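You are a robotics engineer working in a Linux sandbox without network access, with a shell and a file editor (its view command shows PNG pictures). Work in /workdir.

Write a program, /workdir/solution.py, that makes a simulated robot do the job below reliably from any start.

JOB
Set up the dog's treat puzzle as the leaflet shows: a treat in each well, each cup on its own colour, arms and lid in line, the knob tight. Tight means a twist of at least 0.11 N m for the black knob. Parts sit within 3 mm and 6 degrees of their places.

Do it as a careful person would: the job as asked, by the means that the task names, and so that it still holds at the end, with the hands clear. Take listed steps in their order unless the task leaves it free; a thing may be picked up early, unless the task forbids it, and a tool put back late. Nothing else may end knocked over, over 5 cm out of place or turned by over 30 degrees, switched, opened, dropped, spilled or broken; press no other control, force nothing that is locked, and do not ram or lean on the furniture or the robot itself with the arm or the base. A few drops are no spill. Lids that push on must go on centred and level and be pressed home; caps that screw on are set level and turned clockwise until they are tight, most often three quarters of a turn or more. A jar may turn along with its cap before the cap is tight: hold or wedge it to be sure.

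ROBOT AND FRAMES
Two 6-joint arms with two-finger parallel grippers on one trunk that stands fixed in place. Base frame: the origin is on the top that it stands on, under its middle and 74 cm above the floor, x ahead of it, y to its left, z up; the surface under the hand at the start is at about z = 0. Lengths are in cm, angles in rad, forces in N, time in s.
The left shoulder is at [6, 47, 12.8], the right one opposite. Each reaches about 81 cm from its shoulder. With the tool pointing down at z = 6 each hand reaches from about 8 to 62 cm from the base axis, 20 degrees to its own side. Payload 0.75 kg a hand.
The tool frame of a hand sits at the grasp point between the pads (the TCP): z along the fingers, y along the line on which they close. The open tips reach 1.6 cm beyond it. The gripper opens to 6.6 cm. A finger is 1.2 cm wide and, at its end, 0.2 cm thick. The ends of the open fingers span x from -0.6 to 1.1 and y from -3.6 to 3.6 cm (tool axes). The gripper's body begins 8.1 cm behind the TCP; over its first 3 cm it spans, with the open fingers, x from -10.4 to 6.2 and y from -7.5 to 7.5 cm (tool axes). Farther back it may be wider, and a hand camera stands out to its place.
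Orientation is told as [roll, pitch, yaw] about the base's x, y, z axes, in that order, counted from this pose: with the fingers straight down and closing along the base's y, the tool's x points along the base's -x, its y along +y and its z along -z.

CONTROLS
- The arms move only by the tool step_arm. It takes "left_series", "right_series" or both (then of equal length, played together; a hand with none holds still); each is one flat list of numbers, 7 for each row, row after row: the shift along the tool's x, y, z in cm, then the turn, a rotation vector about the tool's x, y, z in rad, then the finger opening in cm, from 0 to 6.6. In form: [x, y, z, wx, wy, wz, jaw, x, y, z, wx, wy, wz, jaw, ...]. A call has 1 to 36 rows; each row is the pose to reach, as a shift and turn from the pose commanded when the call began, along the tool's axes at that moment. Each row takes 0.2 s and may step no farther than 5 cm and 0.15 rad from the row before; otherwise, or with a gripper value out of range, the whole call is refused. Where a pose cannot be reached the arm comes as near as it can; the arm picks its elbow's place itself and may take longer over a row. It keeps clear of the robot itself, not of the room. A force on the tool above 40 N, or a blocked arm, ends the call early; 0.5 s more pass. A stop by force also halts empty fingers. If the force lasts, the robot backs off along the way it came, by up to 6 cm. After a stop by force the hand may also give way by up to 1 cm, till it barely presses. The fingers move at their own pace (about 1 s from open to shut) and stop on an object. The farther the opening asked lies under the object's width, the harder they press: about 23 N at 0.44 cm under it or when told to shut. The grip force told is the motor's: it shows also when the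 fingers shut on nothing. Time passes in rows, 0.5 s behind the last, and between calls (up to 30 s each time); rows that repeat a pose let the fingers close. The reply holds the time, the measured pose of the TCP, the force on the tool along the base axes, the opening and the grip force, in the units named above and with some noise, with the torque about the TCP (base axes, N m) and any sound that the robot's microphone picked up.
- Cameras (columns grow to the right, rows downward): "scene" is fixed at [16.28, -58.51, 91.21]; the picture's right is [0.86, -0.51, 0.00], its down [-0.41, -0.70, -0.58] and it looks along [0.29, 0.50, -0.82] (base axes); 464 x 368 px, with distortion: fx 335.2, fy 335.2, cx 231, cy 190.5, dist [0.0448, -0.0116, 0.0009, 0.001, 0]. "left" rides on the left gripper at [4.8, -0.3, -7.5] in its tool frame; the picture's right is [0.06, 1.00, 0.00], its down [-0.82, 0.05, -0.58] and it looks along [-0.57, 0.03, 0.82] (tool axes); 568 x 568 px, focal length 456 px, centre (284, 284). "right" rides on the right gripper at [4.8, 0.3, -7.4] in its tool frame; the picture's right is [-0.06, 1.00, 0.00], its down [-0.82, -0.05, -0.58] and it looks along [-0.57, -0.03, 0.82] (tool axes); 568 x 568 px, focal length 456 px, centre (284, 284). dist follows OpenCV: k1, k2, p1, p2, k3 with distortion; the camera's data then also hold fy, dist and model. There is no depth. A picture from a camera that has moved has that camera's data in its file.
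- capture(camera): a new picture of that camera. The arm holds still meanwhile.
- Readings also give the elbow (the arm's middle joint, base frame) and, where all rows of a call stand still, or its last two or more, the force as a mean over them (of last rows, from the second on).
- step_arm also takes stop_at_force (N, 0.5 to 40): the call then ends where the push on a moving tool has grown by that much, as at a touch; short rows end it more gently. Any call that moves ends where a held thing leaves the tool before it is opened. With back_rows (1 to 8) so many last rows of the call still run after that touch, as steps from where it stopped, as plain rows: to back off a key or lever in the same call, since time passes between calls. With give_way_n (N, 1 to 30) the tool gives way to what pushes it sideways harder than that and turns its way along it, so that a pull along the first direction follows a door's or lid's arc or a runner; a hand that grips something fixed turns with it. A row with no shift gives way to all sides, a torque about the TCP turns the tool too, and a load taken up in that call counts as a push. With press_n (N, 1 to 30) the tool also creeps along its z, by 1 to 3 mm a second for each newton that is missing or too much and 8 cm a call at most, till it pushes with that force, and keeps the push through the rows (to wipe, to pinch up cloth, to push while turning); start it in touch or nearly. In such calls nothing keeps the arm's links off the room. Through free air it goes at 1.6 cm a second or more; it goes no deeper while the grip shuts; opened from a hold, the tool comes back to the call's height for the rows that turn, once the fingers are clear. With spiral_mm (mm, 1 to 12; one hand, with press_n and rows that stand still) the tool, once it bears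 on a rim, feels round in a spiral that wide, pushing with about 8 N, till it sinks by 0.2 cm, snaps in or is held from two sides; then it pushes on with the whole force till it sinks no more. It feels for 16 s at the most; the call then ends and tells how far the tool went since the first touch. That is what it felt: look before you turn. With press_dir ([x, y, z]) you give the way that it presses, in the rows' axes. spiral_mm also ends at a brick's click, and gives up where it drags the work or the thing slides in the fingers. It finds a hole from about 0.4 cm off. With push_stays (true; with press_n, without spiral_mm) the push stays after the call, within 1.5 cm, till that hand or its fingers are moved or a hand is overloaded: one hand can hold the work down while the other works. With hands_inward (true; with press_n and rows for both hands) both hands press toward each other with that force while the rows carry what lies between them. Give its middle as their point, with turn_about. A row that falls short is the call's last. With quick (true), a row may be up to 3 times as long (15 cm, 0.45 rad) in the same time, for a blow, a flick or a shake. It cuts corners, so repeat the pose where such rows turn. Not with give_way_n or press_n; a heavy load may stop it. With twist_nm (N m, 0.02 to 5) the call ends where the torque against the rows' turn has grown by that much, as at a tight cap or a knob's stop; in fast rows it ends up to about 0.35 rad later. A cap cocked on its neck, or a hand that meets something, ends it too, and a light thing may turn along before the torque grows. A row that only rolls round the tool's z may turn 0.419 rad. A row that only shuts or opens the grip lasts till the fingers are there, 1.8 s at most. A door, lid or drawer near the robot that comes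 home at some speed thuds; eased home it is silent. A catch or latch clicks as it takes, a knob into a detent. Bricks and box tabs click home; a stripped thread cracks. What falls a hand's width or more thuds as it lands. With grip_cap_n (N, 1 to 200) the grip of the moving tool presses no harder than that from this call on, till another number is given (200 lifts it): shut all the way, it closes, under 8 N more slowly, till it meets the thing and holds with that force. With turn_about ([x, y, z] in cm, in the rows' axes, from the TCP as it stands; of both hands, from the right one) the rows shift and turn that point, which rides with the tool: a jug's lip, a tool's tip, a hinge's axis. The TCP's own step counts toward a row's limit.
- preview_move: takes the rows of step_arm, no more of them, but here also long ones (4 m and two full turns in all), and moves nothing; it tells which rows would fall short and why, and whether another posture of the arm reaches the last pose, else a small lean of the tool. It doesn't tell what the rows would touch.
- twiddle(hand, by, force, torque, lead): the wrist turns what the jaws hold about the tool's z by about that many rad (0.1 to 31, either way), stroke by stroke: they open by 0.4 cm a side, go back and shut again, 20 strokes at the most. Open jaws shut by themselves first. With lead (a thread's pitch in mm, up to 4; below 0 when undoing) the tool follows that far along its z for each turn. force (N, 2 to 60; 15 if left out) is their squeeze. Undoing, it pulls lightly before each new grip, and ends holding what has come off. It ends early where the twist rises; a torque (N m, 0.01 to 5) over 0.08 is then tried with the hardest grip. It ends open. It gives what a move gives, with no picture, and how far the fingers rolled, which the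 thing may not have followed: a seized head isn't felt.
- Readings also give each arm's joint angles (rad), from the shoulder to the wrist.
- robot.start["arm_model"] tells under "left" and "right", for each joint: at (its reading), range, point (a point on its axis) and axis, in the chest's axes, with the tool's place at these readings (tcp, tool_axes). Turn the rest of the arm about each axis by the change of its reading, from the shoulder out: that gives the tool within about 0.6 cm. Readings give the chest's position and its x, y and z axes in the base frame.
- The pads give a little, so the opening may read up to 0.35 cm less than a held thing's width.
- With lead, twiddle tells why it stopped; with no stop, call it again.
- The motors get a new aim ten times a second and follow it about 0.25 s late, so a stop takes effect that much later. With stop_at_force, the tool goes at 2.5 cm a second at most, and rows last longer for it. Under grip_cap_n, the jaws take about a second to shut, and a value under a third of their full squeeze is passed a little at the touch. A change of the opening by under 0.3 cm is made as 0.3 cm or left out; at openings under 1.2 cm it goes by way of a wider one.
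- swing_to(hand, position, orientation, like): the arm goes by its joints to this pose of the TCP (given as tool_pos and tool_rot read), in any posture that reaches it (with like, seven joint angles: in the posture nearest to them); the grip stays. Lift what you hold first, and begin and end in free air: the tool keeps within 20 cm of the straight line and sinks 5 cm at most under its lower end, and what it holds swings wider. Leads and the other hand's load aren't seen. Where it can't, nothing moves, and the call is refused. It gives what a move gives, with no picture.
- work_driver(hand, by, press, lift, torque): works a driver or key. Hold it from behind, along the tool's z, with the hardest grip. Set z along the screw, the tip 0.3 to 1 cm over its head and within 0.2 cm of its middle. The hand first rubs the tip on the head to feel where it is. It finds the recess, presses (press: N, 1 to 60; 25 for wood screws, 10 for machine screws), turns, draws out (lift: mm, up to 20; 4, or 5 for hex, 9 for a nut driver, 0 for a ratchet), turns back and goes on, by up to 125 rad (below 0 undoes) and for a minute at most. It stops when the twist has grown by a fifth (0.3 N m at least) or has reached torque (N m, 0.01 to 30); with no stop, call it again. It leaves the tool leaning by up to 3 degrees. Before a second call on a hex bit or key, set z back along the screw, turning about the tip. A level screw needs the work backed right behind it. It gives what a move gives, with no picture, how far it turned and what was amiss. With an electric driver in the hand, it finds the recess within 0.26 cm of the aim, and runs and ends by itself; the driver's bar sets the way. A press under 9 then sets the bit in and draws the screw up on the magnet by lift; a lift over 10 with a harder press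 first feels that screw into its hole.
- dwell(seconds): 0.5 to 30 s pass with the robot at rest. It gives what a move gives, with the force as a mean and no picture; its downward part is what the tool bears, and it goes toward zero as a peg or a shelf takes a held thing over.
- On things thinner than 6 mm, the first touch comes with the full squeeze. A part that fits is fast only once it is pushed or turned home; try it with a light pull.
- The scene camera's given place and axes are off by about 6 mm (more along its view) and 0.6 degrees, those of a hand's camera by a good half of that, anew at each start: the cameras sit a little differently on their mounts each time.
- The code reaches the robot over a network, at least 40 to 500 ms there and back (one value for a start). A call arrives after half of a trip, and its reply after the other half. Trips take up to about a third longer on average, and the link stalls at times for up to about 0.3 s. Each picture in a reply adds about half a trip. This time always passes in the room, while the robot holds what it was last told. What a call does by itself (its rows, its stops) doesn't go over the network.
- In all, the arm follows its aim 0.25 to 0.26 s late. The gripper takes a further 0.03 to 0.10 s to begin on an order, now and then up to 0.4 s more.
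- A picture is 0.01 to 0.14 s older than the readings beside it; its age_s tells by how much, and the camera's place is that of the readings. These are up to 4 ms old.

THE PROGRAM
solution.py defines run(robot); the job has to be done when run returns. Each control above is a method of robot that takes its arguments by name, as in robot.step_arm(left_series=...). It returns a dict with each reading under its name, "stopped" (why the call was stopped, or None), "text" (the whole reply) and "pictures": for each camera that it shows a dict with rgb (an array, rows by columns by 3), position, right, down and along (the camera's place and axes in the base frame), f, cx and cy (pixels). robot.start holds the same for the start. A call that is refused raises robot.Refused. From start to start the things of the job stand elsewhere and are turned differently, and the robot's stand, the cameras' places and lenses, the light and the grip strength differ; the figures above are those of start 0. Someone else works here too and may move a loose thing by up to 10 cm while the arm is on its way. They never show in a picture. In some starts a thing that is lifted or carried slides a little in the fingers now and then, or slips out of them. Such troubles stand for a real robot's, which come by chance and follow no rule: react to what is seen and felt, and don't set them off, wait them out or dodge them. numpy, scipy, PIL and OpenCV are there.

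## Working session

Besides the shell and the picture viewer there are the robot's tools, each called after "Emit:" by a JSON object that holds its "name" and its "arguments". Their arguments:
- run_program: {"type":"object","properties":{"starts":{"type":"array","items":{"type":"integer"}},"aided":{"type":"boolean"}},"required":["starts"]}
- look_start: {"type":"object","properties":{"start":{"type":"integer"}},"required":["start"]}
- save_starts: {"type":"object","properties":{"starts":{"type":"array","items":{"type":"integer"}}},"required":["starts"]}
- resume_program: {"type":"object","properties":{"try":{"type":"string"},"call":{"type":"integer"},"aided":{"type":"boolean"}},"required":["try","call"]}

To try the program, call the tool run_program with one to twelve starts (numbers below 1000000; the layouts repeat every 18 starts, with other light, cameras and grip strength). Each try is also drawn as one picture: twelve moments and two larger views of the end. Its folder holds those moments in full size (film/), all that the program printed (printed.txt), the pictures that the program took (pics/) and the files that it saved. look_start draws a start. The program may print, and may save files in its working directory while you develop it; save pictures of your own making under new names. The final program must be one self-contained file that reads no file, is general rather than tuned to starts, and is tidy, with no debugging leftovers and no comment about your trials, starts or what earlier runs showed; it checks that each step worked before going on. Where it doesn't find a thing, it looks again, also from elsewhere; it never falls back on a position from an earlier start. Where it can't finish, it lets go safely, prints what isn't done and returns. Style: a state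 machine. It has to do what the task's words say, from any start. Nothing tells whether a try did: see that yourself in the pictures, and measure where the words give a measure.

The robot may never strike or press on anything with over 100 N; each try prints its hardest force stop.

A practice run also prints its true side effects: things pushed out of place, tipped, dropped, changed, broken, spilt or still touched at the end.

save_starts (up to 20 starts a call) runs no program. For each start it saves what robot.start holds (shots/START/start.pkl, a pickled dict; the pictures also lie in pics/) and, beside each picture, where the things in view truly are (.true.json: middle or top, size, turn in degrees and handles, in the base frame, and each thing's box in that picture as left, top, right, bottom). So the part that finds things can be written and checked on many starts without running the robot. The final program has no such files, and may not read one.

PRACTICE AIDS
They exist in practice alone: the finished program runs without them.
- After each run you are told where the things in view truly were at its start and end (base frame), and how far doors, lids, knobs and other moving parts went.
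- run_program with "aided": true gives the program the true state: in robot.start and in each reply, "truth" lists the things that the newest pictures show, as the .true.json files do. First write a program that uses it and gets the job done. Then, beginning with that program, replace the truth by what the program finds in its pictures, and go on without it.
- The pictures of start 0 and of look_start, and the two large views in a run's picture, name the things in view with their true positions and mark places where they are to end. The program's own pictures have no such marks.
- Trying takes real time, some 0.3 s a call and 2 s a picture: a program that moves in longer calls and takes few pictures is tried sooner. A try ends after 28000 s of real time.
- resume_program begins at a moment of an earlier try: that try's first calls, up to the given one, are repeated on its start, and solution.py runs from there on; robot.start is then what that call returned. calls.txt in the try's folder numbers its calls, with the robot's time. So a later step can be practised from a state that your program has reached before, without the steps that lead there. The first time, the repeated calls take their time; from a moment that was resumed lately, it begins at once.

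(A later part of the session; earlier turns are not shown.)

```bash
cd /workdir && cat src/c_vision.py
```

```text
# ---------------------------------------------------------------- vision

TABLE_TINT = np.array([0.80, 0.91, 1.0])


def sample(image, uv, how=cv2.INTER_LINEAR):
    """Image values at an array of pixels that has two or three axes."""
    grid = np.asarray(uv, np.float32)
    if grid.ndim == 2:
        return sample(image, grid[:, None], how)[:, 0]
    return cv2.remap(image, grid, None, how, borderMode=cv2.BORDER_REPLICATE)


def table_gains(pictures):
    """White balance that gives the table, which fills most of these pictures, its own tint."""
    pixels = np.vstack([p["rgb"][:300:4, 120:450:4].reshape(-1, 3) for p in pictures]).astype(float)
    pixels = pixels[(pixels.min(1) > 70) & (pixels.max(1) < 245)]
    gains = TABLE_TINT / np.median(pixels / pixels[:, 2:], axis=0)
    return gains / gains.mean()


def colour_masks(image):
    """Which pixels may belong to each colour of thing; glare makes all of them paler."""
    soft = cv2.GaussianBlur(image, (0, 0), 0.8)
    h, s, v = cv2.split(cv2.cvtColor(soft, cv2.COLOR_RGB2HSV))
    warmth = (soft[..., 0] + 1) / (soft[..., 2] + 1)
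    table = (h > 185) & (h < 240) & (warmth < 0.94) & (s < 0.37) & (v > 45)
    bright = np.percentile(v, 80)
    level = np.median(v[table & (v > 0.5 * bright)]) if np.mean(table & (v > 0.5 * bright)) > 0.03 else 0.8 * bright
    lit = v > 28
    return {
        "table": table & (v > 0.42 * level),
        "red": lit & ((h < 15) | (h > 340)) & (s > np.where(v > 200, 0.22, 0.36)),
        "orange": lit & (h > 6) & (h < np.where(v > 225, 46, 36)) & (s > np.interp(h, [29, 35], [0.3, 0.38])),
        "brown": lit & (h > 8) & (h < 36) & (s > 0.33),
        "wood": ((h > 22) & (h < 70) & (s > 0.14) & (v > 0.4 * level)) | ((warmth > 0.99) & (s < 0.2) & (v > 200)),
        "yellow": lit & (h > 39) & (h < 68) & (s > np.interp(h, [42, 50, 57], [0.55, 0.38, 0.27])),
        "green": lit & (h > 90) & (h < 160) & (s > 0.2),
        "teal": lit & (h > 160) & (h < 194) & (s > 0.2),
        "blue": lit & (h > 202) & (h < 235) & (s > 0.39),
        "purple": lit & (h > 250) & (h < 305) & (s > 0.17),
        "pale": (warmth > np.where(v > 225, 0.915, 0.95)) & (s < 0.22) & (v > 0.75 * level),
        "dark": (v < 0.25 * level) | ((v < 0.58 * level) & (s < 0.2)),
    }


class View:
    """A picture with the poses of its camera and of the tool that carries it."""

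    def __init__(self, picture, gains, reading, tool, camera):
        self.reading, self.tool, self.camera = reading, tool, camera
        self.image = np.minimum(picture["rgb"] * gains, 255 * gains.min()).astype(np.float32)
        self.focal = picture["f"]
        self.centre = np.array([picture["cx"], picture["cy"]]) - 0.5
        self.size = np.array(self.image.shape[1::-1])
        self.masks = {name: mask.astype(np.float32) for name, mask in colour_masks(self.image).items()}
        self.hidden = np.zeros(self.image.shape[:2], np.uint8)

    def project(self, points):
        q = (points - self.camera[0]) @ self.camera[1]
        return q[..., :2] / np.maximum(q[..., 2:], 0.5) * self.focal + self.centre

    def on_plane(self, uv, z):
        rays = np.c_[(uv - self.centre) / self.focal, np.ones(len(uv))] @ self.camera[1].T
        return self.camera[0] + rays * ((z - self.camera[0][2]) / np.minimum(rays[:, 2:], -0.05))

    def cover(self, points, margin=0, onto=None):
        """Mask of the convex body with these points."""
        mask = np.zeros_like(self.hidden) if onto is None else onto
        hull = cv2.convexHull(np.clip(self.project(points), -8000, 8000).round().astype(np.int32))
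        cv2.fillConvexPoly(mask, hull, 1)
        if margin:
            cv2.polylines(mask, [hull], True, 1, 2 * margin)
        return mask

    def hide_fingers(self, opening):
        for side in (-1, 1):
            edge = finger_edge(opening, side)
            far = np.vstack([edge[0] + 0.95 * (edge[0] - edge[1]), edge[4] + 1.6 * (edge[4] - edge[3])])
            self.cover(apply(self.tool, np.vstack([edge, far, far + [0.0, 3.0 * side, 0.0]])), 4, self.hidden)

    def shows(self, uv, hidden=None):
        inside = np.all((uv > 1) & (uv < self.size - 2), axis=-1)
        return inside & (sample(self.hidden if hidden is None else hidden, uv, cv2.INTER_NEAREST) == 0)

    def jacobian(self, points, normals, pivot):
        """How points move along picture normals when they are shifted, and turned about a pivot."""
        q = (points - self.camera[0]) @ self.camera[1]
        g = np.c_[normals, -(normals * q[:, :2]).sum(1) / q[:, 2]] * (self.focal / q[:, 2:])
        g = g @ self.camera[1].T
        return np.c_[g, np.cross(points - pivot, g)]


def loop_edges(view, loop, count):
    """Even samples of a closed convex loop of points, with outward normals in the picture."""
    loop = np.vstack([loop, loop[:1]])
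    along = np.r_[0.0, np.cumsum(norm(np.diff(loop, axis=0), axis=1))]
    at = (np.arange(count) + 0.5) / count * along[-1]
    points, ahead = (np.column_stack([np.interp(t, along, c) for c in loop.T]) for t in (at, at + 1e-3))
    front = (points - view.camera[0]) @ view.camera[1][:, 2] > 1.5
    uv = view.project(points)
    step = view.project(ahead) - uv
    normals = np.c_[step[:, 1], -step[:, 0]] / (norm(step, axis=1, keepdims=True) + 1e-12)
    normals *= np.sign(((uv - uv.mean(0)) * normals).sum(1))[:, None]
    return points[front], normals[front]


def model_edges(view, shape, pose):
    """Groups (points, normals, colour inside or None, is the outline) that the thing should show."""
    body = apply(pose, shape.hull if shape.outline is None else shape.outline)
    hull = cv2.convexHull(view.project(body).astype(np.float32), returnPoints=False)[:, 0]
    points, normals = loop_edges(view, body[hull], 60 if shape.is_round else 140)
    if shape.spots:
        top = points[:, 2] > pose[0][2] + 0.8 * shape.height
        points, normals = points[top], normals[top]
    groups = [(points, normals, shape.colour, True)]
    for x, radius in shape.holes:
        groups.append((*loop_edges(view, apply(pose, circle(radius, shape.height, x)), 36), None, False))
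    for x, y, colour in shape.spots:
        groups.append((*loop_edges(view, apply(pose, circle(SPOT_RADIUS, shape.height, x, y)), 48), colour, False))
    return [group for group in groups if len(group[0])]


def edge_offsets(view, uv, normals, colour, reach, is_fine, hidden):
    """Where the edge lies along each normal: (offset in pixels, is in view, was found)."""
    steps = np.linspace(-reach, reach, 4 * int(reach) + 1)
    line = uv[:, None] + steps[None, :, None] * normals[:, None]
    seen = view.shows(line, hidden).all(1)
    if colour is not None:
        share = sample(view.masks[colour], line)
        starts, ends = share[:, :3].max(1) > 0.5, share[:, -2:].max(1) < 0.5
    if colour is None or is_fine:
        profile = sample(view.image, line)
        inner, outer = profile[:, :2].mean(1), profile[:, -2:].mean(1)
        contrast, is_glaring = inner - outer, False
        if colour not in (None, "pale", "dark"):    # blind to shadows on the ground
            contrast -= outer * ((contrast * outer).sum(1) / ((outer ** 2).sum(1) + 1))[:, None]
            is_glaring = inner.min(1) > 160
        size = norm(contrast, axis=1)
        share = np.clip(np.einsum("nsc,nc->ns", profile - outer[:, None], contrast) / (size[:, None] ** 2 + 1e-6), 0, 1)
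        found = size > (22 if colour is None else np.select([starts & ends, starts | is_glaring], [8, 15], 40))
    else:
        share, found = np.maximum.accumulate(share[:, ::-1], axis=1)[:, ::-1], starts & ends
    return (share.mean(1) - 0.5) * (2 * reach + 0.5), seen, seen & found


@dataclass
class Fit:
    shape: Shape
    pose: tuple
    twist: np.ndarray           # shift and turn from the guess, about the pivot
    information: np.ndarray     # of the twist, from the picture alone
    seen: float                 # share of the model's edges that is in view
    match: float                # share of those that the picture bears out

    def slack(self, lever):
        """How far the picture leaves a thing open to slide or, at a lever, to turn on its plane."""
        scale = np.array([1.0, 1.0, 1 / lever])
        planar = self.information[np.ix_([0, 1, 5], [0, 1, 5])] * np.outer(scale, scale)
        return max(np.linalg.eigvalsh(planar)[0], 1e-6) ** -0.5


def fit_shape(view, shape, guess, spread, reach=14, axes=np.eye(3), pivot=None, hidden=None):
    """Moves a shape from a guessed pose onto its edges in the picture.

    spread holds the expected errors of the guess: three shifts and three turns along axes.
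    """
    pivot = guess[0] if pivot is None else pivot
    basis = np.kron(np.eye(2), axes)
    prior = np.diag(np.r_[np.zeros(6), 1 / 0.4 ** 2])
    prior[:6, :6] = basis @ np.diag(1 / np.square(spread)) @ basis.T
    state, pose = np.zeros(7), guess    # the seventh is how much the outline is blurred outward
    rough = round(shape.roughness * view.focal / norm(guess[0] + shape.height * UP - view.camera[0]))
    if shape.colour is None:
        reach = min(reach, 0.3 * np.ptp(view.project(apply(guess, shape.hull)), axis=0).min())
    for window in [r for r in (28, 20, 14, 14, 9, 6, 4) if r <= reach] + [4, 3, 3]:
        is_fine, window = window < 5, window + rough
        rows, offsets, seen, found = [], [], [], []
        for points, normals, colour, is_outline in model_edges(view, shape, pose):
            uv = view.project(points)
            if colour is None and window > max(6, 0.3 * np.ptp(uv, axis=0).min()):
                continue
            offset, in_view, ok = edge_offsets(view, uv, normals, colour, window, is_fine, hidden)
            rows.append(np.c_[view.jacobian(points, normals, pivot + state[:3]), np.full(len(points), is_outline)])
            offsets.append(offset - state[6] * is_outline)
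            seen.append(in_view)
            found.append(ok)
        if not rows:
            return Fit(shape, guess, np.zeros(6), np.zeros((6, 6)), 0.0, 0.0)
        rows, offsets, seen, found = map(np.concatenate, (rows, offsets, seen, found))
        step, noise = np.zeros(7), max(1.0, window / 5, rough)
        for scale in (window, window / 2, window / 4, window / 4):
            weights = found / (1 + ((offsets - rows @ step) / (scale + rough)) ** 2) / noise ** 2
            information = rows.T @ (rows * weights[:, None])
            step = np.linalg.solve(information + prior, rows.T @ (weights * offsets) - prior @ state)
        state += step
        turn = rexp(state[3:6])
        pose = pivot + state[:3] + turn @ (guess[0] - pivot), turn @ guess[1]
    good = found & (np.abs(offsets - rows @ step) < 1.3 + rough)
    information = information[:6, :6] - np.outer(information[:6, 6], information[6, :6]) / (information + prior)[6, 6]
    return Fit(shape, pose, state[:6], information, seen.mean(), good.sum() / max(seen.sum(), 1))


def blobs(view, colour, z, least_area, hidden):
    """Patches of a colour, each as points on the plane at height z, with its area there."""
    mask = cv2.morphologyEx(np.uint8(view.masks[colour] * (hidden == 0)), cv2.MORPH_OPEN, np.ones((3, 3)))
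    for contour in cv2.findContours(mask, cv2.RETR_CCOMP, cv2.CHAIN_APPROX_NONE)[0]:
        if len(contour) > 24 and cv2.contourArea(contour, True) < 0:
            rim = np.float32(view.on_plane(contour[:, 0].astype(float), z)[:, :2])
            area = cv2.contourArea(rim)
            if area > least_area and np.abs(rim).max() < 110:
                yield rim, area


def share_of(view, colour, points, hidden=None):
    """Share of those points in view that show a colour; 0 if there are hardly any."""
    uv = view.project(points)
    seen = view.shows(uv, hidden)
    return sample(view.masks[colour], uv)[seen].mean() if seen.sum() >= 4 else 0.0


def share_around(view, colour, shape, pose, hidden):
    """Share of a colour in a band round a thing."""
    body = apply(pose, shape.hull)
    width = max(2, round(0.5 * view.focal / norm(pose[0] - view.camera[0])))
    band = (view.cover(body, 2 * width) > view.cover(body, width)) & (hidden == 0)
    return view.masks[colour][band].mean() if band.any() else 0.0


def share_within(view, colour, shape, pose, hidden):
    inside = view.cover(apply(pose, shape.hull)) > hidden
    return view.masks[colour][inside].sum() / max(inside.sum(), 1)


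def standout(view, fit, hidden):
    """How much more of a part's colour there is within its outline than round it."""
    thing = fit.shape.colour, fit.shape, fit.pose
    return share_within(view, *thing, hidden) - share_around(view, *thing, hidden)


def is_wrong_way_round(view, fit, hidden):
    """Whether a hollow part shows a dark mouth where it should be shut, or the other way round."""
    for end, is_open in fit.shape.ends:
        end = compose(fit.pose, end)
        rings = view.project(np.array([apply(end, circle(radius)) for radius in fit.shape.mouth]))
        seen, sight = view.shows(rings, hidden).all(0), view.camera[0] - end[0]
        if seen.sum() > 12 and sight @ end[1][:, 2] > 0.3 * norm(sight):
            rim, inside = sample(view.image, rings[:, seen]).max(-1)
            return (np.percentile(inside, 15) < 0.56 * np.median(rim)) != is_open
    return False


def fit_resting(view, shape, guess, slack, hidden, may_lean):
    """Fits a thing at rest that is expected within slack of a pose."""
    reach = view.focal * min(slack, 0.9) / norm(guess[0] - view.camera[0])
    rise, tilt = (0.8 * slack, 0.2 * slack) if may_lean else (0.15, 1e-3)
    spread = [2 * slack, 2 * slack, rise, tilt, tilt, 1e-3 if shape.is_round else 0.3 * slack]
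    fit = fit_shape(view, shape, guess, spread, reach, hidden=hidden)
    is_sound = lean(fit.pose[1]) < 0.6 and not is_wrong_way_round(view, fit, hidden)
    return fit if is_sound else replace(fit, match=0.0)


def fit_sunk_treat(view, seat, hidden):
    """Fits the top of a treat in its well: an even brown disc within a gap of another shade."""
    def distinctness(pose):
        rings = [view.project(apply(pose, circle(radius, SUNK_TREAT.height))) for radius in (0.6, 1.05, 1.28)]
        seen = view.shows(np.array(rings), hidden).all(0)
        core, inner, outer = (sample(view.image, ring)[seen] for ring in rings)
        inside, outside = np.minimum(norm([inner - core, outer - core], axis=2) / (norm(core, axis=1) + 1), 0.3)
        return (outside - inside).sum() / max(seen.sum(), 16)

    guesses = [compose(seat, upright(x, y, 0.0)) for x, y in product(np.linspace(-0.4, 0.4, 9), repeat=2)]
    spread = [0.2, 0.2, 0.15, 0.003, 0.003, 0.003]
    fit = fit_shape(view, SUNK_TREAT, max(guesses, key=distinctness), spread, 4, hidden=hidden)
    is_brown = share_of(view, "brown", apply(fit.pose, circle(0.7, SUNK_TREAT.height)), hidden) > 0.6
    return fit if is_brown and fit.match > 0.8 else replace(fit, match=0.0)


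def find_parts(view, name, z, hidden, has_fallen=False):
    """Fits of all parts of a kind that the picture shows at height z; fallen ones may lean or be tipped."""
    shape = SHAPES[name]
    footprint = 4 * shape.half_length * shape.half_width
    level = shape.height * (1.0 if shape.outline is not None else 0.6)
    fits = []
    for rim, area in blobs(view, shape.colour, z + level, 0.3 * footprint, hidden):
        (x, y), (a, b), angle = cv2.minAreaRect(rim)
        if area > 4 * footprint or max(a, b) > 2 * shape.half_length + 3 * shape.height:
            continue
        yaw, unseen = np.radians(angle + 90 * (b > a)), shape.half_length - max(a, b) / 2
        shifts = (-unseen, 0.0, unseen) if unseen > 0.4 and not shape.is_round else (0.0,)
        guesses = [(shape, upright(x + shift * np.cos(yaw), y + shift * np.sin(yaw), z, yaw)) for shift in shifts]
        guesses += [(other, upright(x, y, z, turn)) for other in TIPPED.get(name, []) if has_fallen
                    for turn in np.arange(1 if other.is_round else 12) * np.pi / 6]
        best, score = None, 0.7 if has_fallen else 0.6
        for may_lean, (posture, guess) in product((False, True)[:1 + has_fallen], guesses):
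            doubt = 0.12 * may_lean + 0.04 * posture.is_tipped
            if score < 0.97 - doubt:
                fit = fit_resting(view, posture, guess, 1.0, hidden, may_lean)
                is_likely = fit.seen > (0.65 if doubt else 0.45) and -0.7 < fit.twist[2] < (3.0 if may_lean else 0.7)
                if is_likely and fit.match - doubt > score:
                    best, score = fit, fit.match - doubt
        fits += [best] if best else []
    return fits


def board_spots(view, hidden):
    """The coloured discs on wood: (area, middle, place on the board)."""
    for colour, place in SPOTS.items():
        for rim, area in blobs(view, colour, BOARD_TOP, 7.0, hidden):
            middle, radius = cv2.minEnclosingCircle(rim)
            if radius < 5.5 and share_of(view, "wood", circle(radius + 0.4, BOARD_TOP, *middle), hidden) > 0.45:
                yield area, np.array(middle), np.array(place)


def guess_board(spots):
    """Board poses that pairs of discs suggest."""
    spots = sorted(spots, key=lambda spot: -spot[0])
    for i, (_, a, place_a) in enumerate(spots):
        for _, b, place_b in spots[:i]:
            apart, true_apart = complex(*(a - b)), complex(*(place_a - place_b))
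            if abs(true_apart) > 0 and abs(abs(apart / true_apart) - 1) < 0.2:
                yaw = np.angle(apart / true_apart)
                yield upright(*((a + b) / 2 - rz(yaw)[:2, :2] @ (place_a + place_b) / 2), 0.0, yaw)


def fit_mount(view, opening):
    """The camera's shift on its mount, from the outline of the open fingers; None if unclear.

    The view has the tool frame for its world.
    """
    grey = view.image.max(2)
    home, shift, share = view.camera, np.zeros(3), np.linspace(0.08, 0.92, 16)[:, None]
    for reach in (45, 30, 15, 8, 4, 3, 3):
        view.camera = home[0] + shift, home[1]
        rows, offsets = [], []
        for side in (-1, 1):
            corners = finger_edge(opening, side)
            for k in (0, 2, 3):
                a, b = corners[k], corners[k + 1]
                points = a + share * (b - a)
                step = np.diff(view.project(np.array([a, b])), axis=0)[0]
                normals = np.tile(side * np.array([-step[1], step[0]]) / norm(step), (len(points), 1))
                steps = np.linspace(-reach, reach, 4 * reach + 1)
                line = view.project(points)[:, None] + steps[None, :, None] * normals[:, None]
                profile = sample(grey, line)
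                dark, light = profile[:, :2].mean(1, keepdims=True), profile[:, -2:].mean(1, keepdims=True)
                ok = view.shows(line).all(1) & (dark[:, 0] < 0.55 * light[:, 0]) & (light[:, 0] > 70)
                inside = np.clip((light - profile) / (light - dark + 1e-6), 0, 1)
                inside = inside > 0.5 if reach > 4 else inside
                rows.append(-view.jacobian(points, normals, np.zeros(3))[ok, :3])
                offsets.append(((inside.mean(1) - 0.5) * (2 * reach + 0.5))[ok])
        rows, offsets, step = np.vstack(rows), np.concatenate(offsets), np.zeros(3)
        for scale in (reach, reach / 2, reach / 4):
            weights = 1 / (1 + ((offsets - rows @ step) / scale) ** 2)
            step = np.linalg.solve(rows.T @ (rows * weights[:, None]) + 5 * np.eye(3), rows.T @ (weights * offsets))
        shift += step
    return shift if np.sum(np.abs(offsets - rows @ step) < 1.2) > 55 else None
```

```bash
cd /workdir && cat src/e_hand.py
```

```text
# ---------------------------------------------------------------- a hand

class Setback(Exception):
    """Something went wrong that another try may mend."""


class Hand:
    """An arm with its gripper and camera, moved by calibrated poses."""

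    STICKY = np.array([2.0, 2.0, 2.0, 1.8, 1.8, 5.0]) / 1000    # smaller joint steps are left out
    LEAN = 0.02
    SLIPS = [(0.0, -0.25, 0.0), (0.0, -0.6, 0.0), (0.0, 0.35, 0.0), (0.6, 0.0, 0.0), (-0.6, 0.0, 0.0)]    # x, z, pitch
    SWINGS = list(product([0.0], (0.0, -0.4), (0.15, -0.15, 0.35, -0.35)))

    def __init__(self, robot, index, name, calibration):
        self.robot, self.index, self.name, self.calibration = robot, index, name, calibration
        self.arm = Arm(robot.start, name)
        self.friction = Friction(self.arm)
        self.note(robot.start)
        self.mount = compose(invert(self.reading), self.camera_of(robot.start["pictures"][name]))
        self.mount_shift = np.zeros(3)
        self.gains = np.ones(3)
        self.jaw, self.load = FULL_OPENING, None
        self.forget_command()

    # what the readings mean

    @staticmethod
    def camera_of(picture):
        u, _, v = np.linalg.svd(np.c_[picture["right"], picture["down"], picture["along"]])
        return np.array(picture["position"], float), u @ v

    def note(self, reply):
        axes = Rotation.from_euler("xyz", reply[self.name + "_tool_rot"]).as_matrix() @ DOWN
        self.reading = np.array(reply[self.name + "_tool_pos"], float), axes
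        self.opening = reply[self.name + "_opening"]
        self.twist = -axes[:, 2] @ reply[self.name + "_moment"] / max(abs(axes[2, 2]), 0.5)

    @property
    def joints(self):
        return self.arm.inverse(self.reading)

    @property
    def tool(self):
        return self.tool_at(self.joints)

    def offsets(self, q, errors):
        return errors[:6] + np.r_[0.0, errors[6:8] * self.arm.loads(q), 0.0, 0.0, 0.0]

    def tool_at(self, q, state=None):
        errors = self.calibration.of(self.index, state)
        position, axes = self.arm.forward(q + self.offsets(q, errors))
        return position + errors[8:11], axes

    def joints_for(self, pose):
        errors = self.calibration.of(self.index)
        q = self.arm.inverse((pose[0] - errors[8:11], pose[1]))
        return q - self.offsets(q, errors)

    def poses(self, reading, state=None):
        """The poses of tool and camera that belong to a reading."""
        errors = self.calibration.of(self.index, state)
        tool = self.tool_at(self.arm.inverse(reading), state)
        mount = self.mount[0] + self.mount_shift + errors[11:14], rexp(errors[14:17]) @ self.mount[1]
        return tool, compose(tool, mount)

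    def margin(self, pose):
        return self.arm.margin(self.joints_for(pose))

    # the camera

    def snap(self):
        return dict(self.robot.capture(camera=self.name)["pictures"][self.name], reading=self.reading)

    def view(self, picture):
        view = View(picture, self.gains, picture["reading"], *self.poses(picture["reading"]))
        view.hide_fingers(self.opening)
        return view

    def look(self):
        """A new view, in which the load is measured and then counts as hidden."""
        view = self.view(self.snap())
        if self.load:
            self.measure_load(view)
            view.cover(apply(compose(view.tool, self.load.pose), self.load.shape.hull), 4, view.hidden)
        return view

    def fits_round(self, shape):
        return -0.55 < self.opening - 2 * shape.half_width < 0.3

    def measure_load(self, view):
        """Finds how the load sits, also if it has slid or swung in the fingers."""
        shape, pose = self.load.shape, compose(view.tool, self.load.pose)
        if not self.fits_round(shape):
            raise Setback(f"the {self.load.name} has slipped out")
        pads = apply(view.tool, [shape.pad, 0.0, TIP[2] - shape.bite / 2])
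        model = replace(shape, colour=None, outline=None) if shape.is_round else shape
        turns = [0.003, 0.003, 0.003] if shape.is_round else [0.01, 0.05, 0.02]

        def attempt(shifts, x=0.0, z=0.0, pitch=0.0):
            turn = rexp(pitch * pose[1][:, 1])
            guess = pads + turn @ (pose[0] - pads) + pose[1] @ [x, 0.0, z], turn @ pose[1]
            return fit_shape(view, model, guess, shifts + turns, 14, pose[1], pads)

        best = attempt([0.3, 0.07, 0.08])
        score = best.match - 0.2 * (norm(best.twist[:3]) > 0.15)
        for x, z, pitch in self.SLIPS + self.SWINGS * (not shape.is_round):
            if score > 0.8:
                break
            fit = attempt([0.1, 0.07, 0.25], x, z, pitch)
            if fit.match > score + 0.1:
                best, score = fit, fit.match
        if best.match > 0.55:
            self.load.pose = compose(invert(view.tool), best.pose)
        return best

    def learn_camera(self, pictures):
        """Takes white balance and the camera's true place from pictures of the table with open fingers."""
        self.gains = table_gains(pictures)
        shifts = [fit_mount(View(picture, self.gains, None, None, self.mount), self.opening) for picture in pictures]
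        shifts = [shift for shift in shifts if shift is not None]
        if shifts:
            self.mount_shift = np.median(shifts, axis=0)
        return bool(shifts)

    # moving

    def forget_command(self):
        self.friction.reset()
        self.command = self.arm.forward(self.joints + self.friction.lag(self.joints, 0.0))

    def row(self, pose):
        shift, turn = compose(invert(self.command), pose)
        return [float(value) for value in (*shift, *rlog(turn), self.jaw)]

    def send(self, commands, **options):
        rows = [np.array(self.row(pose)) for pose in commands]
        parts = 1 + int(max(norm(rows[0][:3]) / 4.5, norm(rows[0][3:6]) / 0.14))
        rows[:0] = [rows[0] * ([k / parts] * 6 + [1.0]) for k in range(1, parts)]
        reply = self.robot.step_arm(**{self.name + "_series": np.concatenate(rows).tolist()}, **options)
        self.note(reply)
        self.command = commands[-1]
        if reply["stopped"] or "out of reach" in reply["text"]:
            self.forget_command()
        if reply["stopped"]:
            raise Setback(f"the {self.name} hand was stopped: {reply['stopped']}")

    def follow(self, targets, touching=False):
        """Plays joint targets, leading each joint that has to move by its friction."""
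        start, way, commands = self.joints, np.zeros(6), []
        last, aim = start.copy(), self.arm.inverse(self.command)
        for q in targets:
            moves = np.abs(q - last) > np.where(way * (q - last) > 0, 0.0, self.STICKY)
            way[moves], last[moves] = np.sign(q - last)[moves], q[moves]
            aim = np.where(way != 0, last + self.friction.lag(q, way), aim)
            commands.append(self.arm.forward(aim))
        self.send(commands)
        if not touching:
            self.friction.learn(start, self.joints, aim, way)
            if np.abs(self.friction.state[:6]).max() > 0.05:
                self.forget_command()

    def travel(self, path, touching=False):
        for i in range(0, len(path), 24):
            self.follow([self.joints_for(pose) for pose in path[i:i + 24]], touching)

    def roll(self, angle):
        """Turns the last joint alone."""
        calls = int(np.ceil(abs(angle) / 3.0))
        for _ in range(calls):
            turns = np.linspace(0.0, angle / calls, 2 + int(abs(angle) / calls / 0.3))[1:]
            self.follow(self.joints + np.outer(turns, np.eye(6)[5]), touching=True)

    def slide(self, pose, step=1.5):
        self.travel(self.arm.path([self.tool, pose], step))

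    def miss(self, pose, point):
        return apply(pose, point) - apply(self.tool, point)

    def nudge(self, pose, point, height=0.0, touching=False):
        """A short move that brings a point of the tool to where it is at a pose.

        The big joints move in jerks, so they stay where the wrist can make up for them.
        """
        start, q, goal = self.joints, self.joints_for(pose), apply(pose, point)

        def error(joints):
            tool = self.tool_at(joints)
            return np.r_[(goal - apply(tool, point))[:2], wrap(heading(pose[1]) - heading(tool[1]))]

        for stay in ([0, 1, 2], [1, 2], [0], []):
            end = q.copy()
            end[stay] = start[stay]
            slope = np.column_stack([(error(end) - error(end + 1e-4 * e)) / 1e-4 for e in np.eye(6)[3:]])
            end[3:] += np.linalg.solve(slope.T @ slope + 1e-3 * np.eye(3), slope.T @ error(end))
            tool = self.tool_at(end)
            is_level = 1 not in stay or abs(goal - apply(tool, point))[2] < height
            if is_level and norm(rlog(pose[1].T @ tool[1])) < self.LEAN:
                break
        step = end - start
        rows = min(24, 1 + int(max(norm(pose[0] - self.tool[0]) / 0.5, np.abs(step).max() / 0.06)))
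        run_up = end - np.sign(step) * (np.abs(step) > self.STICKY) * [0.0, 0.0, 0.0, 0.012, 0.012, 0.0]
        small = 1 in stay and np.abs(step).max() < 0.01
        self.follow([run_up, run_up, end] if small else np.linspace(start, end, rows + 1)[1:], touching)

    def settle(self, pose, point, tolerance, height):
        """Nudges until a point of the tool is where it would be at the pose."""
        misses = []
        for _ in range(8):
            miss, turn = self.miss(pose, point), norm(rlog(pose[1].T @ self.tool[1]))
            if norm(miss[:2]) < tolerance and abs(miss[2]) < height and turn < 1.5 * self.LEAN:
                return
            misses.append(norm(miss))
            if len(misses) > 2 and min(misses[-2:]) > 0.8:
                break
            self.nudge(pose, point, height)
        miss = self.miss(pose, point)
        if norm(miss[:2]) > tolerance + 0.12 or abs(miss[2]) > height + 0.2:
            raise Setback(f"the {self.name} hand doesn't come to rest where it should")

    def feel_for_hole(self):
        """Presses the load down lightly and moves it in a small spiral until it sinks."""
        down = [float(value) for value in -self.command[1][2]]
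        series = {self.name + "_series": self.row(self.command) * 3}
        self.note(self.robot.step_arm(**series, press_n=4, spiral_mm=3, press_dir=down))
        self.forget_command()

    def shut(self, squeeze):
        self.jaw = 0.0
        self.send([self.command] * 2, grip_cap_n=squeeze)

    def open(self, opening):
        self.jaw = opening
        for _ in range(4):
            self.send([self.command] * 2)
            if self.opening > opening - 0.35:
                return
        raise Setback(f"the {self.name} fingers don't open")

    def let_go(self):
        if self.jaw == 0.0:
            self.open(min(self.opening + 1.5, FULL_OPENING))
        self.load = None

    def pause(self):
        self.send([self.command] * 3)

    def feel_twist(self):
        """The torque about the vertical that works against a clockwise turn."""
        self.pause()
        return self.twist

    def can_reach(self, pose):
        """Asks the robot, which also keeps clear of its own body."""
        row = self.row(self.arm.forward(self.joints_for(pose)))
        return "every row is in reach" in self.robot.preview_move(**{self.name + "_series": row})
```

```bash
cd /workdir && cat src/f_scene.py
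```

```text
# ---------------------------------------------------------------- the scene

@dataclass(eq=False)
class Part:
    name: str
    pose: tuple         # in the base frame while loose, in the tool's while held, in the board's once placed
    shape: Shape


class Scene:
    """What is known of the table and of the things on it."""

    CELLS = np.stack(np.meshgrid(np.arange(8.0, 86.0), np.arange(-75.0, 76.0), [0.0], indexing="ij"), -1)[:, :, 0]
    ROBOT = np.vstack([circle(radius, z, x, y, 24) for x, y, radius, top in
                       ((0, 0, 5, 40), (4, 47, 7, 14), (4, -47, 7, 14)) for z in range(2, top, 3)])

    def __init__(self, calibration):
        self.calibration = calibration
        self.loose, self.placed = [], {}
        self.bare, self.tray = np.zeros((2, *self.CELLS.shape[:2]), bool)
        self.walls = self.ROBOT

    @property
    def board(self):
        return self.calibration.board

    def on_board(self, but=None):
        return [(POST, self.board)] + [(part.shape, compose(self.board, part.pose))
                                       for part in self.placed.values() if part is not but]

    def lying(self, but=None):
        return [(part.shape, part.pose) for part in self.loose if part is not but]

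    def obstacles(self, but=None):
        things = [(BOARD, self.board)] + self.on_board(but) + self.lying(but)
        return np.vstack([self.walls] + [apply(pose, shape.top) for shape, pose in things])

    @staticmethod
    def hidden(view, things, margin=3):
        mask = view.hidden.copy()
        for shape, pose in things:
            body = apply(pose, shape.hull)
            if ((body - view.camera[0]) @ view.camera[1][:, 2]).max() > 1.0:
                view.cover(body, margin, mask)
        return mask

    def seat(self, step):
        x, y, z = step.seat
        if step.carrier in self.placed:
            carrier = self.placed[step.carrier].pose
            x, y = carrier[0][:2] + rz(wrap(heading(carrier[1]), np.pi))[:2, :2] @ [x, y]
        return compose(self.board, upright(x, y, z))

    def turns(self):
        """How the arms and the lid on the post are turned against the board, from the lowest up."""
        return {step: wrap(heading(part.pose[1]), np.pi)
                for step, part in self.placed.items() if not part.shape.is_round}

    def turn_layer(self, layer, yaw):
        """Notes the turn of an arm or the lid on the post; treats ride along."""
        turn = np.zeros(3), rz(wrap(yaw - heading(self.placed[layer].pose[1]), np.pi))
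        for step, part in self.placed.items():
            if layer in (step, step.carrier):
                part.pose = compose(turn, part.pose)

    def clutter(self, view, shape, z, but=None):
        """Mask of what may hide a part that stands at a height, or be taken for it."""
        things = [(other, pose) for other, pose in self.on_board(but) if pose[0][2] + other.height > z + 0.5]
        mask = self.hidden(view, things, 2)
        if shape.colour in SPOTS:
            view.cover(apply(self.board, circle(SPOT_RADIUS, BOARD_TOP, *SPOTS[shape.colour])), 2, mask)
        return mask

    def sight(self, view, name):
        """Fits of the loose parts of a kind that a picture shows on the table or in the tray."""
        hidden = self.hidden(view, [(BOARD, self.board)] + self.on_board(), 1)
        shape = SHAPES[name]
        for fit in find_parts(view, name, TRAY_TOP * (name == "treat"), hidden):
            table = share_around(view, "table", shape, fit.pose, hidden)
            if name == "treat":
                if share_around(view, "orange", shape, fit.pose, hidden) < 0.4:
                    yield fit
            elif table > 0.45:
                yield fit

    def sight_strays(self, view, name):
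        """Fits of the loose parts of a kind, however they may have fallen on the table or on something flat."""
        layers = [(shape, pose) for shape, pose in self.on_board() if not shape.is_round]
        supports = [(BOARD, self.board)] + layers[-1:] + [
            (part.shape, upright(*part.pose[0][:2], 0.0, heading(part.pose[1])))
            for part in self.loose if part.name != name and not SHAPES[part.name].is_round]

        def ground(point):
            return max([0.2] + [pose[0][2] + shape.height for shape, pose in supports
                                if part_gap(point[None] + 20 * UP, shape, pose) < 0.0])

        for z in {0.2} | {pose[0][2] + shape.height for shape, pose in supports}:
            hidden = self.clutter(view, SHAPES[name], z)
            for fit in find_parts(view, name, z, hidden, has_fallen=True):
                is_known = any(norm(there[0] - fit.pose[0]) < 2.2 for _, there in self.on_board())
                is_near = norm(fit.pose[0] - view.camera[0]) < 50
                is_glossy = fit.shape.is_tipped and fit.shape.holes         # the floor of a cup on its head
                is_distinct = standout(view, fit, hidden) > (0.35 if is_glossy else 0.6)
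                if is_near and is_distinct and ground(fit.pose[0]) == z and not is_known:
                    yield fit
        if SHAPES[name].colour in SPOTS:
            yield from self.sight_perched(view, SHAPES[name])

    def sight_perched(self, view, cup):
        """Fits of a cup that has come down on its own colour, from which only the shading sets it off."""
        plain, (x, y) = replace(cup, colour=None), SPOTS[cup.colour]
        hidden = self.clutter(view, plain, RING_TOP)
        for dx, dy in product(np.linspace(-3.5, 3.5, 11), repeat=2):
            guess = compose(self.board, upright(x + dx, y + dy, RING_TOP))
            if share_of(view, cup.colour, apply(guess, cup.top * [0.8, 0.8, 1.0]), hidden) > 0.9:
                fit = fit_resting(view, plain, guess, 0.5, hidden, may_lean=True)
                is_filled = share_within(view, cup.colour, cup, fit.pose, hidden) > 0.92
                if is_filled and fit.seen > 0.65 and fit.match > 0.8 and fit.pose[0][2] > BOARD_TOP - 0.1:
                    yield fit

    def sightings(self, view, names, strays=False):
        """The loose parts in a picture, each with how well it is seen."""
        return [(fit.match * fit.seen / norm(fit.pose[0] - view.camera[0]), Part(name, fit.pose, fit.shape))
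                for name in names for fit in (self.sight_strays if strays else self.sight)(view, name)]

    def adopt(self, sightings):
        """Of several sightings of one part the best counts; False if there is none."""
        found = []
        for _, part in sorted(sightings, key=lambda sighting: -sighting[0]):
            same = [other for other in found if other.name == part.name
                    and (part.name != "treat" or norm(other.pose[0] - part.pose[0]) < 2.2)]
            if not same and -2.0 < part.pose[0][0] < 76.0 and norm(self.walls - part.pose[0], axis=1).min() > 2.0:
                found.append(part)
        names = {part.name for part in found}
        self.loose = [part for part in self.loose if part.name not in names] + found
        return bool(found)

    def distance_to(self, points):
        gaps = self.CELLS[:, :, None, :2] - np.asarray(points)[:, :2]
        return norm(gaps, axis=-1).min(-1, initial=99.0)

    def is_in_tray(self, part):
        return self.distance_to([part.pose[0]])[self.tray].min(initial=99.0) < 1.0

    def map_table(self, views):
        """Notes where the table is bare, where the tray is, and what stands in the way."""
        treats = np.array([part.pose[0] for part in self.loose if part.name == "treat"]).reshape(-1, 3)
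        is_among_others = (norm(treats[:, None] - treats, axis=-1) < 8.0).sum(1) > 2
        self.tray = self.tray | (self.distance_to(treats[is_among_others]) < 6.5)
        shown, bare, pale = np.zeros((3, *self.bare.shape))
        for view in views:
            uv, near = view.project(self.CELLS), norm(self.CELLS - view.camera[0], axis=-1) < 75
            seen = near & view.shows(uv, self.hidden(view, [(BOARD, self.board)] + self.on_board() + self.lying()))
            shown += seen
            bare += seen * (sample(view.masks["table"], uv) > 0.5)
            pale += seen * (sample(view.masks["pale"] + view.masks["wood"], uv) > 0.5)
        self.bare = (bare > 0.5 * shown) & ~self.tray
        plain = ndimage.binary_opening(self.bare, np.ones((3, 3)))
        is_beyond_edge = (np.cumsum(plain, axis=1) == 0) | (np.cumsum(plain[:, ::-1], axis=1)[:, ::-1] == 0)
        shown[is_beyond_edge & (np.abs(self.CELLS[..., 1]) > 50)] = 0
        covered = (bare < 0.3 * shown) & ~self.tray
        covered &= ndimage.uniform_filter(1.0 * (covered & (pale > 0)), 5) > 0.3
        covered = ndimage.binary_closing(covered, np.ones((5, 5)))
        self.raise_walls(ndimage.binary_opening(covered, np.ones((4, 4))), shown == 0)

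    def raise_walls(self, blocked, unseen):
        """What hides the table rises from its near side: leaning back if it is broad, else upright like the tin."""
        depth = np.zeros(blocked.shape)
        for i in range(1, len(depth)):
            depth[i] = np.where(blocked[i], depth[i - 1] + 1, depth[i - 1] * unseen[i])
        taken = depth > 0
        is_broad = ndimage.binary_dilation(ndimage.binary_opening(taken, np.ones((1, 20))), np.ones((11, 1)))
        cells, height = self.CELLS[taken], np.clip(2.0 + 3.0 * depth, 14.0 * ~is_broad, 32.0)[taken]
        shell = ~ndimage.binary_erosion(taken)[taken]
        columns = [cells[shell & (height > z)] + z * UP for z in range(1, 32, 3)]
        self.walls = np.vstack([self.ROBOT, (cells + height[:, None] * UP)[height < 32]] + columns)

    def room(self, but):
        """For each cell, how far the bare table reaches round it."""
        free = self.bare.copy()
        for shape, pose in [(BOARD, self.board)] + self.lying(but):
            free &= self.distance_to(apply(pose, shape.top)) > 1.2
        return ndimage.distance_transform_edt(np.pad(free, 1))[1:-1, 1:-1]


# ---------------------------------------------------------------- planning

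TILTS = (0.0, 0.12, 0.24, 0.36, 0.48, 0.6, -0.15, -0.3)
RIGHTING_TILTS = (-0.3, -0.45, -0.6)                # a tipped part is taken at one of these,
RIGHTED_TILT = 0.87                                 # and set down at this
TRAVEL_HEIGHT = 18.0
LOAD_HEIGHTS = (5.0, 8.0, 11.0, 14.5)               # of a carried part's underside


@dataclass
class Stance:
    """How a hand holds a part, and at which heading; the cost is infinite where it can't."""
    hand: Hand
    tilt: float
    along: float
    yaw: float = 0.0
    cost: float = np.inf


def grips(hands, shape):
    return [Stance(hand, tilt, along) for hand in hands for tilt in TILTS + RIGHTING_TILTS[1:] * shape.is_tipped
            for along in (0.0, 4.5, -4.5) if abs(along) < shape.half_length]


def jaw_for(shape):
    return min(2 * shape.half_width + 1.3, FULL_OPENING)


def best_stance(grip, shape, pose, lift, obstacles, ruled_out):
    """The best heading at which a grip holds a part at a pose and can lift it clear."""
    hand, best = grip.hand, replace(grip, cost=np.inf)
    azimuth = hand.arm.azimuth(pose[0])
    yaws = azimuth + np.arange(24) * np.pi / 12 if shape.is_round else heading(pose[1]) + np.array([0.0, np.pi])
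    obstacles = obstacles[norm((obstacles - pose[0])[:, :2], axis=1) < 26]
    for yaw in sorted(yaws, key=lambda yaw: abs(wrap(yaw - azimuth))):
        cost = 0.25 * abs(wrap(yaw - azimuth))
        if cost > best.cost:
            break
        tool = grip_pose(shape, pose, yaw, grip.tilt, grip.along)
        margin = min(hand.margin(tool), hand.margin(raised(tool, lift)))
        if margin < 0.025 or hand.arm.crowds_foot(tool) or any(
                name == hand.name and norm(tool[0] - other[0]) < 2 and norm(rlog(tool[1].T @ other[1])) < 0.1
                for name, other in ruled_out):
            continue
        gap = gripper_gap(obstacles, tool, jaw_for(shape))
        cost += 6 * max(0.0, 0.2 - margin) + 0.5 * max(0.0, 2.2 - gap) ** 2
        if shape.is_tipped:
            is_backward = not shape.is_round and np.cos(yaw - heading(pose[1])) < 0.0
            cost += 3.0 + abs(grip.tilt) if grip.tilt not in RIGHTING_TILTS else 6.0 * is_backward + grip.tilt + 0.6
        if gap > 0.3 and cost < best.cost:
            best = replace(grip, yaw=yaw, cost=cost)
    return best


def best_move(picks, puts):
    """The cheapest pair of stances with the same grip: its cost and the first of the two."""
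    return min(((pick.cost + put.cost + 2.5 * abs(pick.tilt) + 0.25 * abs(pick.along), pick)
                for pick, put in zip(picks, puts)), key=lambda move: move[0])


def stroke_of(grip, shape, pose, obstacles):
    """The headings from which and to which a grip can turn a part clockwise on the spot."""
    hand, azimuth = grip.hand, grip.hand.arm.azimuth(pose[0])
    obstacles = obstacles[norm((obstacles - pose[0])[:, :2], axis=1) < 26]

    def is_free(yaw):
        tool = grip_pose(shape, pose, yaw, grip.tilt, 0.0)
        return (min(hand.margin(tool), hand.margin(raised(tool, 3.0))) > 0.04 and not hand.arm.crowds_foot(tool)
                and gripper_gap(obstacles, tool, FULL_OPENING) > 1.0)

    return [[azimuth, *takewhile(is_free, azimuth + way * np.arange(0.0, 3.0, 0.1))][-1] for way in (1, -1)]


def clearance(hand, tool, obstacles):
    """Least distance from obstacles to a hand at a pose and to what it carries."""
    free, load = gripper_gap(obstacles, tool, hand.opening), hand.load
    return min(free, part_gap(obstacles, load.shape, compose(tool, load.pose))) if load else free


def route(hand, goal, obstacles):
    """A path to a pose that passes over the puzzle and, drawn in if need be, round tall things.

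    A load is carried no higher than it has to be.
    """
    arm, start = hand.arm, hand.tool
    if norm((goal[0] - start[0])[:2]) < 2.0 and norm(rlog(goal[1].T @ start[1])) < 0.15:
        return arm.path([start, goal])
    heights = np.subtract(LOAD_HEIGHTS, start[1][2] @ hand.load.pose[0]) if hand.load else [TRAVEL_HEIGHT]

    def ends_at(height):
        return [raised(pose, max(0.0, height - pose[0][2])) for pose in (start, goal)]

    wanted, best = min(2.2, *(clearance(hand, pose, obstacles) for pose in ends_at(heights[-1]))) - 0.2, None
    for height, radius in product(heights, (90, 48, 40, 30)):
        ends = ends_at(height)
        inner = [arm.from_polar(np.minimum(arm.to_polar(pose), [9, radius, 99, 9, 9, 9, 9])) for pose in ends]
        way = [ends[0], *inner, ends[1]]
        least = min(clearance(hand, pose, obstacles) for pose in ends[:1] + arm.path(way))
        if best is None or least > best[0] + 0.1 or least > wanted:
            best = least, way
        if least > wanted:
            break
    return arm.path([start, *best[1], goal])


def viewpoint(hand, point, distance, turn=0.0, tilt=0.0):
    """A pose from which the hand's camera has a point above its fingers."""
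    axes = attitude(hand.arm.azimuth(point) + turn, tilt)
    position = point - axes @ (hand.mount[0] + distance * np.array([-0.34, 0.0, 0.94]))
    return hand.arm.within_reach((position, axes), 1.5)
```

```bash
cd /workdir && ls runs | tail -30; cat dev/sum.sh; cat dev/vw.py; cat dev/snap.py; cat dev/build.py; ls dev
```

```text
031_start117
031_start118
031_start119
032_start114
033_start114
034_start103
035_start120
035_start121
035_start122
035_start123
035_start124
035_start125
035_start126
035_start127
035_start128
035_start129
035_start130
035_start131
036_start132
036_start133
036_start134
036_start135
036_start136
036_start137
036_start138
036_start139
036_start140
036_start141
036_start142
036_start143
#!/bin/bash
# sum.sh RUN [from to]: drops, sightings and setbacks
awk -v a=${2:-0} -v b=${3:-99999} '$1>=a && $1<=b' /workdir/runs/$1/log.txt | grep "DROP [a-z]* .*row\|PRINT\|adopt\|STAND_UP\|SET_ASIDE\|SQUARE\|TEXT\|Traceback\|Error" | grep -v "PRINT DROP\|heard: thud$" | cut -c1-${4:-170}
"""vw.py RUN call[:crop] ... -> dev/v.png with the fits drawn"""
import pickle,sys,glob,numpy as np,cv2
exec(''.join(open('/workdir/src/'+f).read() for f in ('a_head.py','b_parts.py','c_vision.py')))
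np.set_printoptions(precision=2,suppress=True,linewidth=200)
ALL={**SHAPES,'board':BOARD,'sunk':SUNK_TREAT,**{n+'/'+str(i):s for n,l in TIPPED.items() for i,s in enumerate(l)}}
def load(run):
    D=pickle.load(open(f'/workdir/runs/{run}/log.pkl','rb')); R={}
    for r in D['V']: R[r['call']]=r
    pics=sorted(glob.glob(f'/workdir/runs/{run}/pics/*.png'),key=lambda p:int(p.split('/')[-1].split('_')[0])); pics=[p for p in pics if not p.split('/')[-1].startswith('000')]
    calls=sorted(R)
    if len(pics)!=len(calls): print('pics',len(pics),'calls',len(calls))
    for c,p in zip(calls,pics): R[c]['file']=p
    return R
def mk(r):
    pic=dict(r['pic'],rgb=cv2.imread(r['file'])[...,::-1].copy())
    v=View(pic,r['gains'],r['reading'],r['tool'],r['camera']); v.hide_fingers(r['opening']); v.rgb=pic['rgb']; return v
def draw(v,fits,crop=None,size=380,label='',marks=True):
    x0,y0,w=crop or (0,0,568); k=size/w
    im=cv2.resize(np.ascontiguousarray(v.rgb[y0:y0+w,x0:x0+w,::-1]),(size,size),interpolation=cv2.INTER_CUBIC if k>1 else cv2.INTER_AREA)
    for name,pose,match,seen,cam in fits if marks else []:
        if name is None: continue
        v.camera=cam
        for pts,n,col,_ in model_edges(v,ALL[name],pose):
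            for u in (v.project(pts)+.5-[x0,y0])*k: cv2.circle(im,(int(u[0]),int(u[1])),1,(0,255,0) if match>.6 else (255,0,255),-1)
    cv2.putText(im,label,(3,13),0,.45,(255,255,255),3); cv2.putText(im,label,(3,13),0,.45,(0,0,200),1); return im
def sheet(ims,n=4,out='/workdir/dev/v.png'):
    n=min(n,len(ims)); ims=ims+[ims[0]*0]*(-len(ims)%n)
    cv2.imwrite(out,np.vstack([np.hstack(ims[i:i+n]) for i in range(0,len(ims),n)]))
if __name__=='__main__':
    R=load(sys.argv[1]); ims=[]
    if len(sys.argv)==2:
        for c,r in R.items(): print(c,r['hand'],r['tool'][0],[(f[0],round(f[2],2)) for f in r['fits']][-3:])
        sys.exit()
    for a in sys.argv[2:]:
        marks=not a.endswith('-'); a=a.rstrip('-')
        c,*crop=a.split(':'); r=R[int(c)]; crop=[int(x) for x in crop[0].split(',')] if crop else None
        ims.append(draw(mk(r),r['fits'],crop,label=c+' '+' '.join('%s %.2f'%((f[0] or '')[:5],f[2]) for f in r['fits'][-3:]),marks=marks))
    sheet(ims)
def diag(v,shape,pose,crop=None,size=500,label='',hidden=None):
    x0,y0,w=crop or (0,0,568); k=size/w
    im=cv2.resize(np.ascontiguousarray(v.rgb[y0:y0+w,x0:x0+w,::-1]),(size,size),interpolation=cv2.INTER_CUBIC if k>1 else cv2.INTER_AREA)
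    for pts,n,col,_ in model_edges(v,shape,pose):
        uv=v.project(pts); off,seen,ok=edge_offsets(v,uv,n,col,3,True,hidden)
        for u,o,s,f in zip((uv+.5-[x0,y0])*k,off,seen,ok):
            if s: cv2.circle(im,(int(u[0]),int(u[1])),2,(255,0,255) if not f else (0,255,0) if abs(o)<1.3 else (0,255,255) if o>0 else (255,128,0),-1)
    cv2.putText(im,label,(3,13),0,.45,(0,0,200),1); return im
import pickle,sys,glob
src=''.join(open(f).read() for f in sorted(glob.glob('/workdir/src/[a-z]_*.py')))
exec(src)
np.set_printoptions(precision=2,suppress=True,linewidth=200)
h=open('/workdir/dev/hooks.py').read(); exec(h[h.index('def _unflat'):h.index('def _wrap')])
class Rob: Refused=Exception
_D={}
def snaps(run):
    if run not in _D: _D[run]=pickle.load(open(f'/workdir/runs/{run}/log.pkl','rb'))['S']
    return _D[run]
def job(run,call,idx=-1):
    n,name,f=[s for s in snaps(run) if s[0]==call][idx]
    j=_unflat(f,Rob(),{}); j.at=name; return j
import sys,re,glob
src=''.join(open(f).read() for f in sorted(glob.glob('/workdir/src/[a-z]_*.py')))
if 'final' not in sys.argv:
    job=src[src.index('class Job'):]
    states=sorted(set(re.findall(r'(?:return|else|state =) self\.(\w+)(?![\w(.\[])',job))&set(re.findall(r'def (\w+)\(self\)',job)))
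    states=sorted(set(states)|{'square','reach_knob','review','locate','finish'})
    opt=dict(a.split('=') for a in sys.argv[1:] if '=' in a)
    res=[(a.split(':')[0],int(a.split(':')[1])) for a in sys.argv[1:] if ':' in a]
    extra=open('/workdir/dev/'+opt['extra']).read() if 'extra' in opt else ''
    src+='\n_STATES = %r\n_RESUME = %r\n_STOP = %r\n_AT = %r\n_EXTRA = %r\n'%(states,res,opt.get('stop','').split(','),opt.get('at'),extra)+open('/workdir/dev/hooks.py').read()
open('/workdir/solution.py','w').write(src)
compile(src,'s','exec'); print(len(src.split('\n')),'lines')
an2.py
an3.py
at.py
bar.py
base0.py
base1.py
boards.py
build.py
cal1.pkl
cal1.py
cal2.pkl
cal2.py
cal3.py
chamf.py
chaos.py
e1.py
ed.py
exp1.py
exp2.py
exp3.py
exp4.py
fing.py
glare.py
hooks.py
hs.py
knob.py
knobins.py
lay.py
lay3.py
lg.sh
loadbias.py
loadbias2.py
loads.pkl
loads.py
m_left0.png
m_left1.png
m_right0.png
m_right1.png
m_scene0.png
m_scene1.png
mont.py
mot0.py
ob.py
off.py
pl.py
plan.py
px.py
slips.py
snap.py
snapdiff.py
step.py
step2.py
step3.py
stock.py
stray.py
sum.sh
sunk.py
sz.py
t1.py
unused.py
v.png
v1.png
v2.png
vw.py
walls.py
```

```bash
cd /workdir && sh dev/sum.sh 036_start134 120 175 200 | head -80; sh dev/sum.sh 036_start137 0 130 200 | head -60
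```

```text
 134 PRINT the treat doesn't sit in the orange arm
 163 PRINT the treat doesn't sit in the orange arm
  23 PRINT the right camera doesn't show its fingers well
  45 PRINT the right camera doesn't show its fingers well
  67 PRINT the right camera doesn't show its fingers well
  89 PRINT the right camera doesn't show its fingers well
 111 PRINT the right camera doesn't show its fingers well
```

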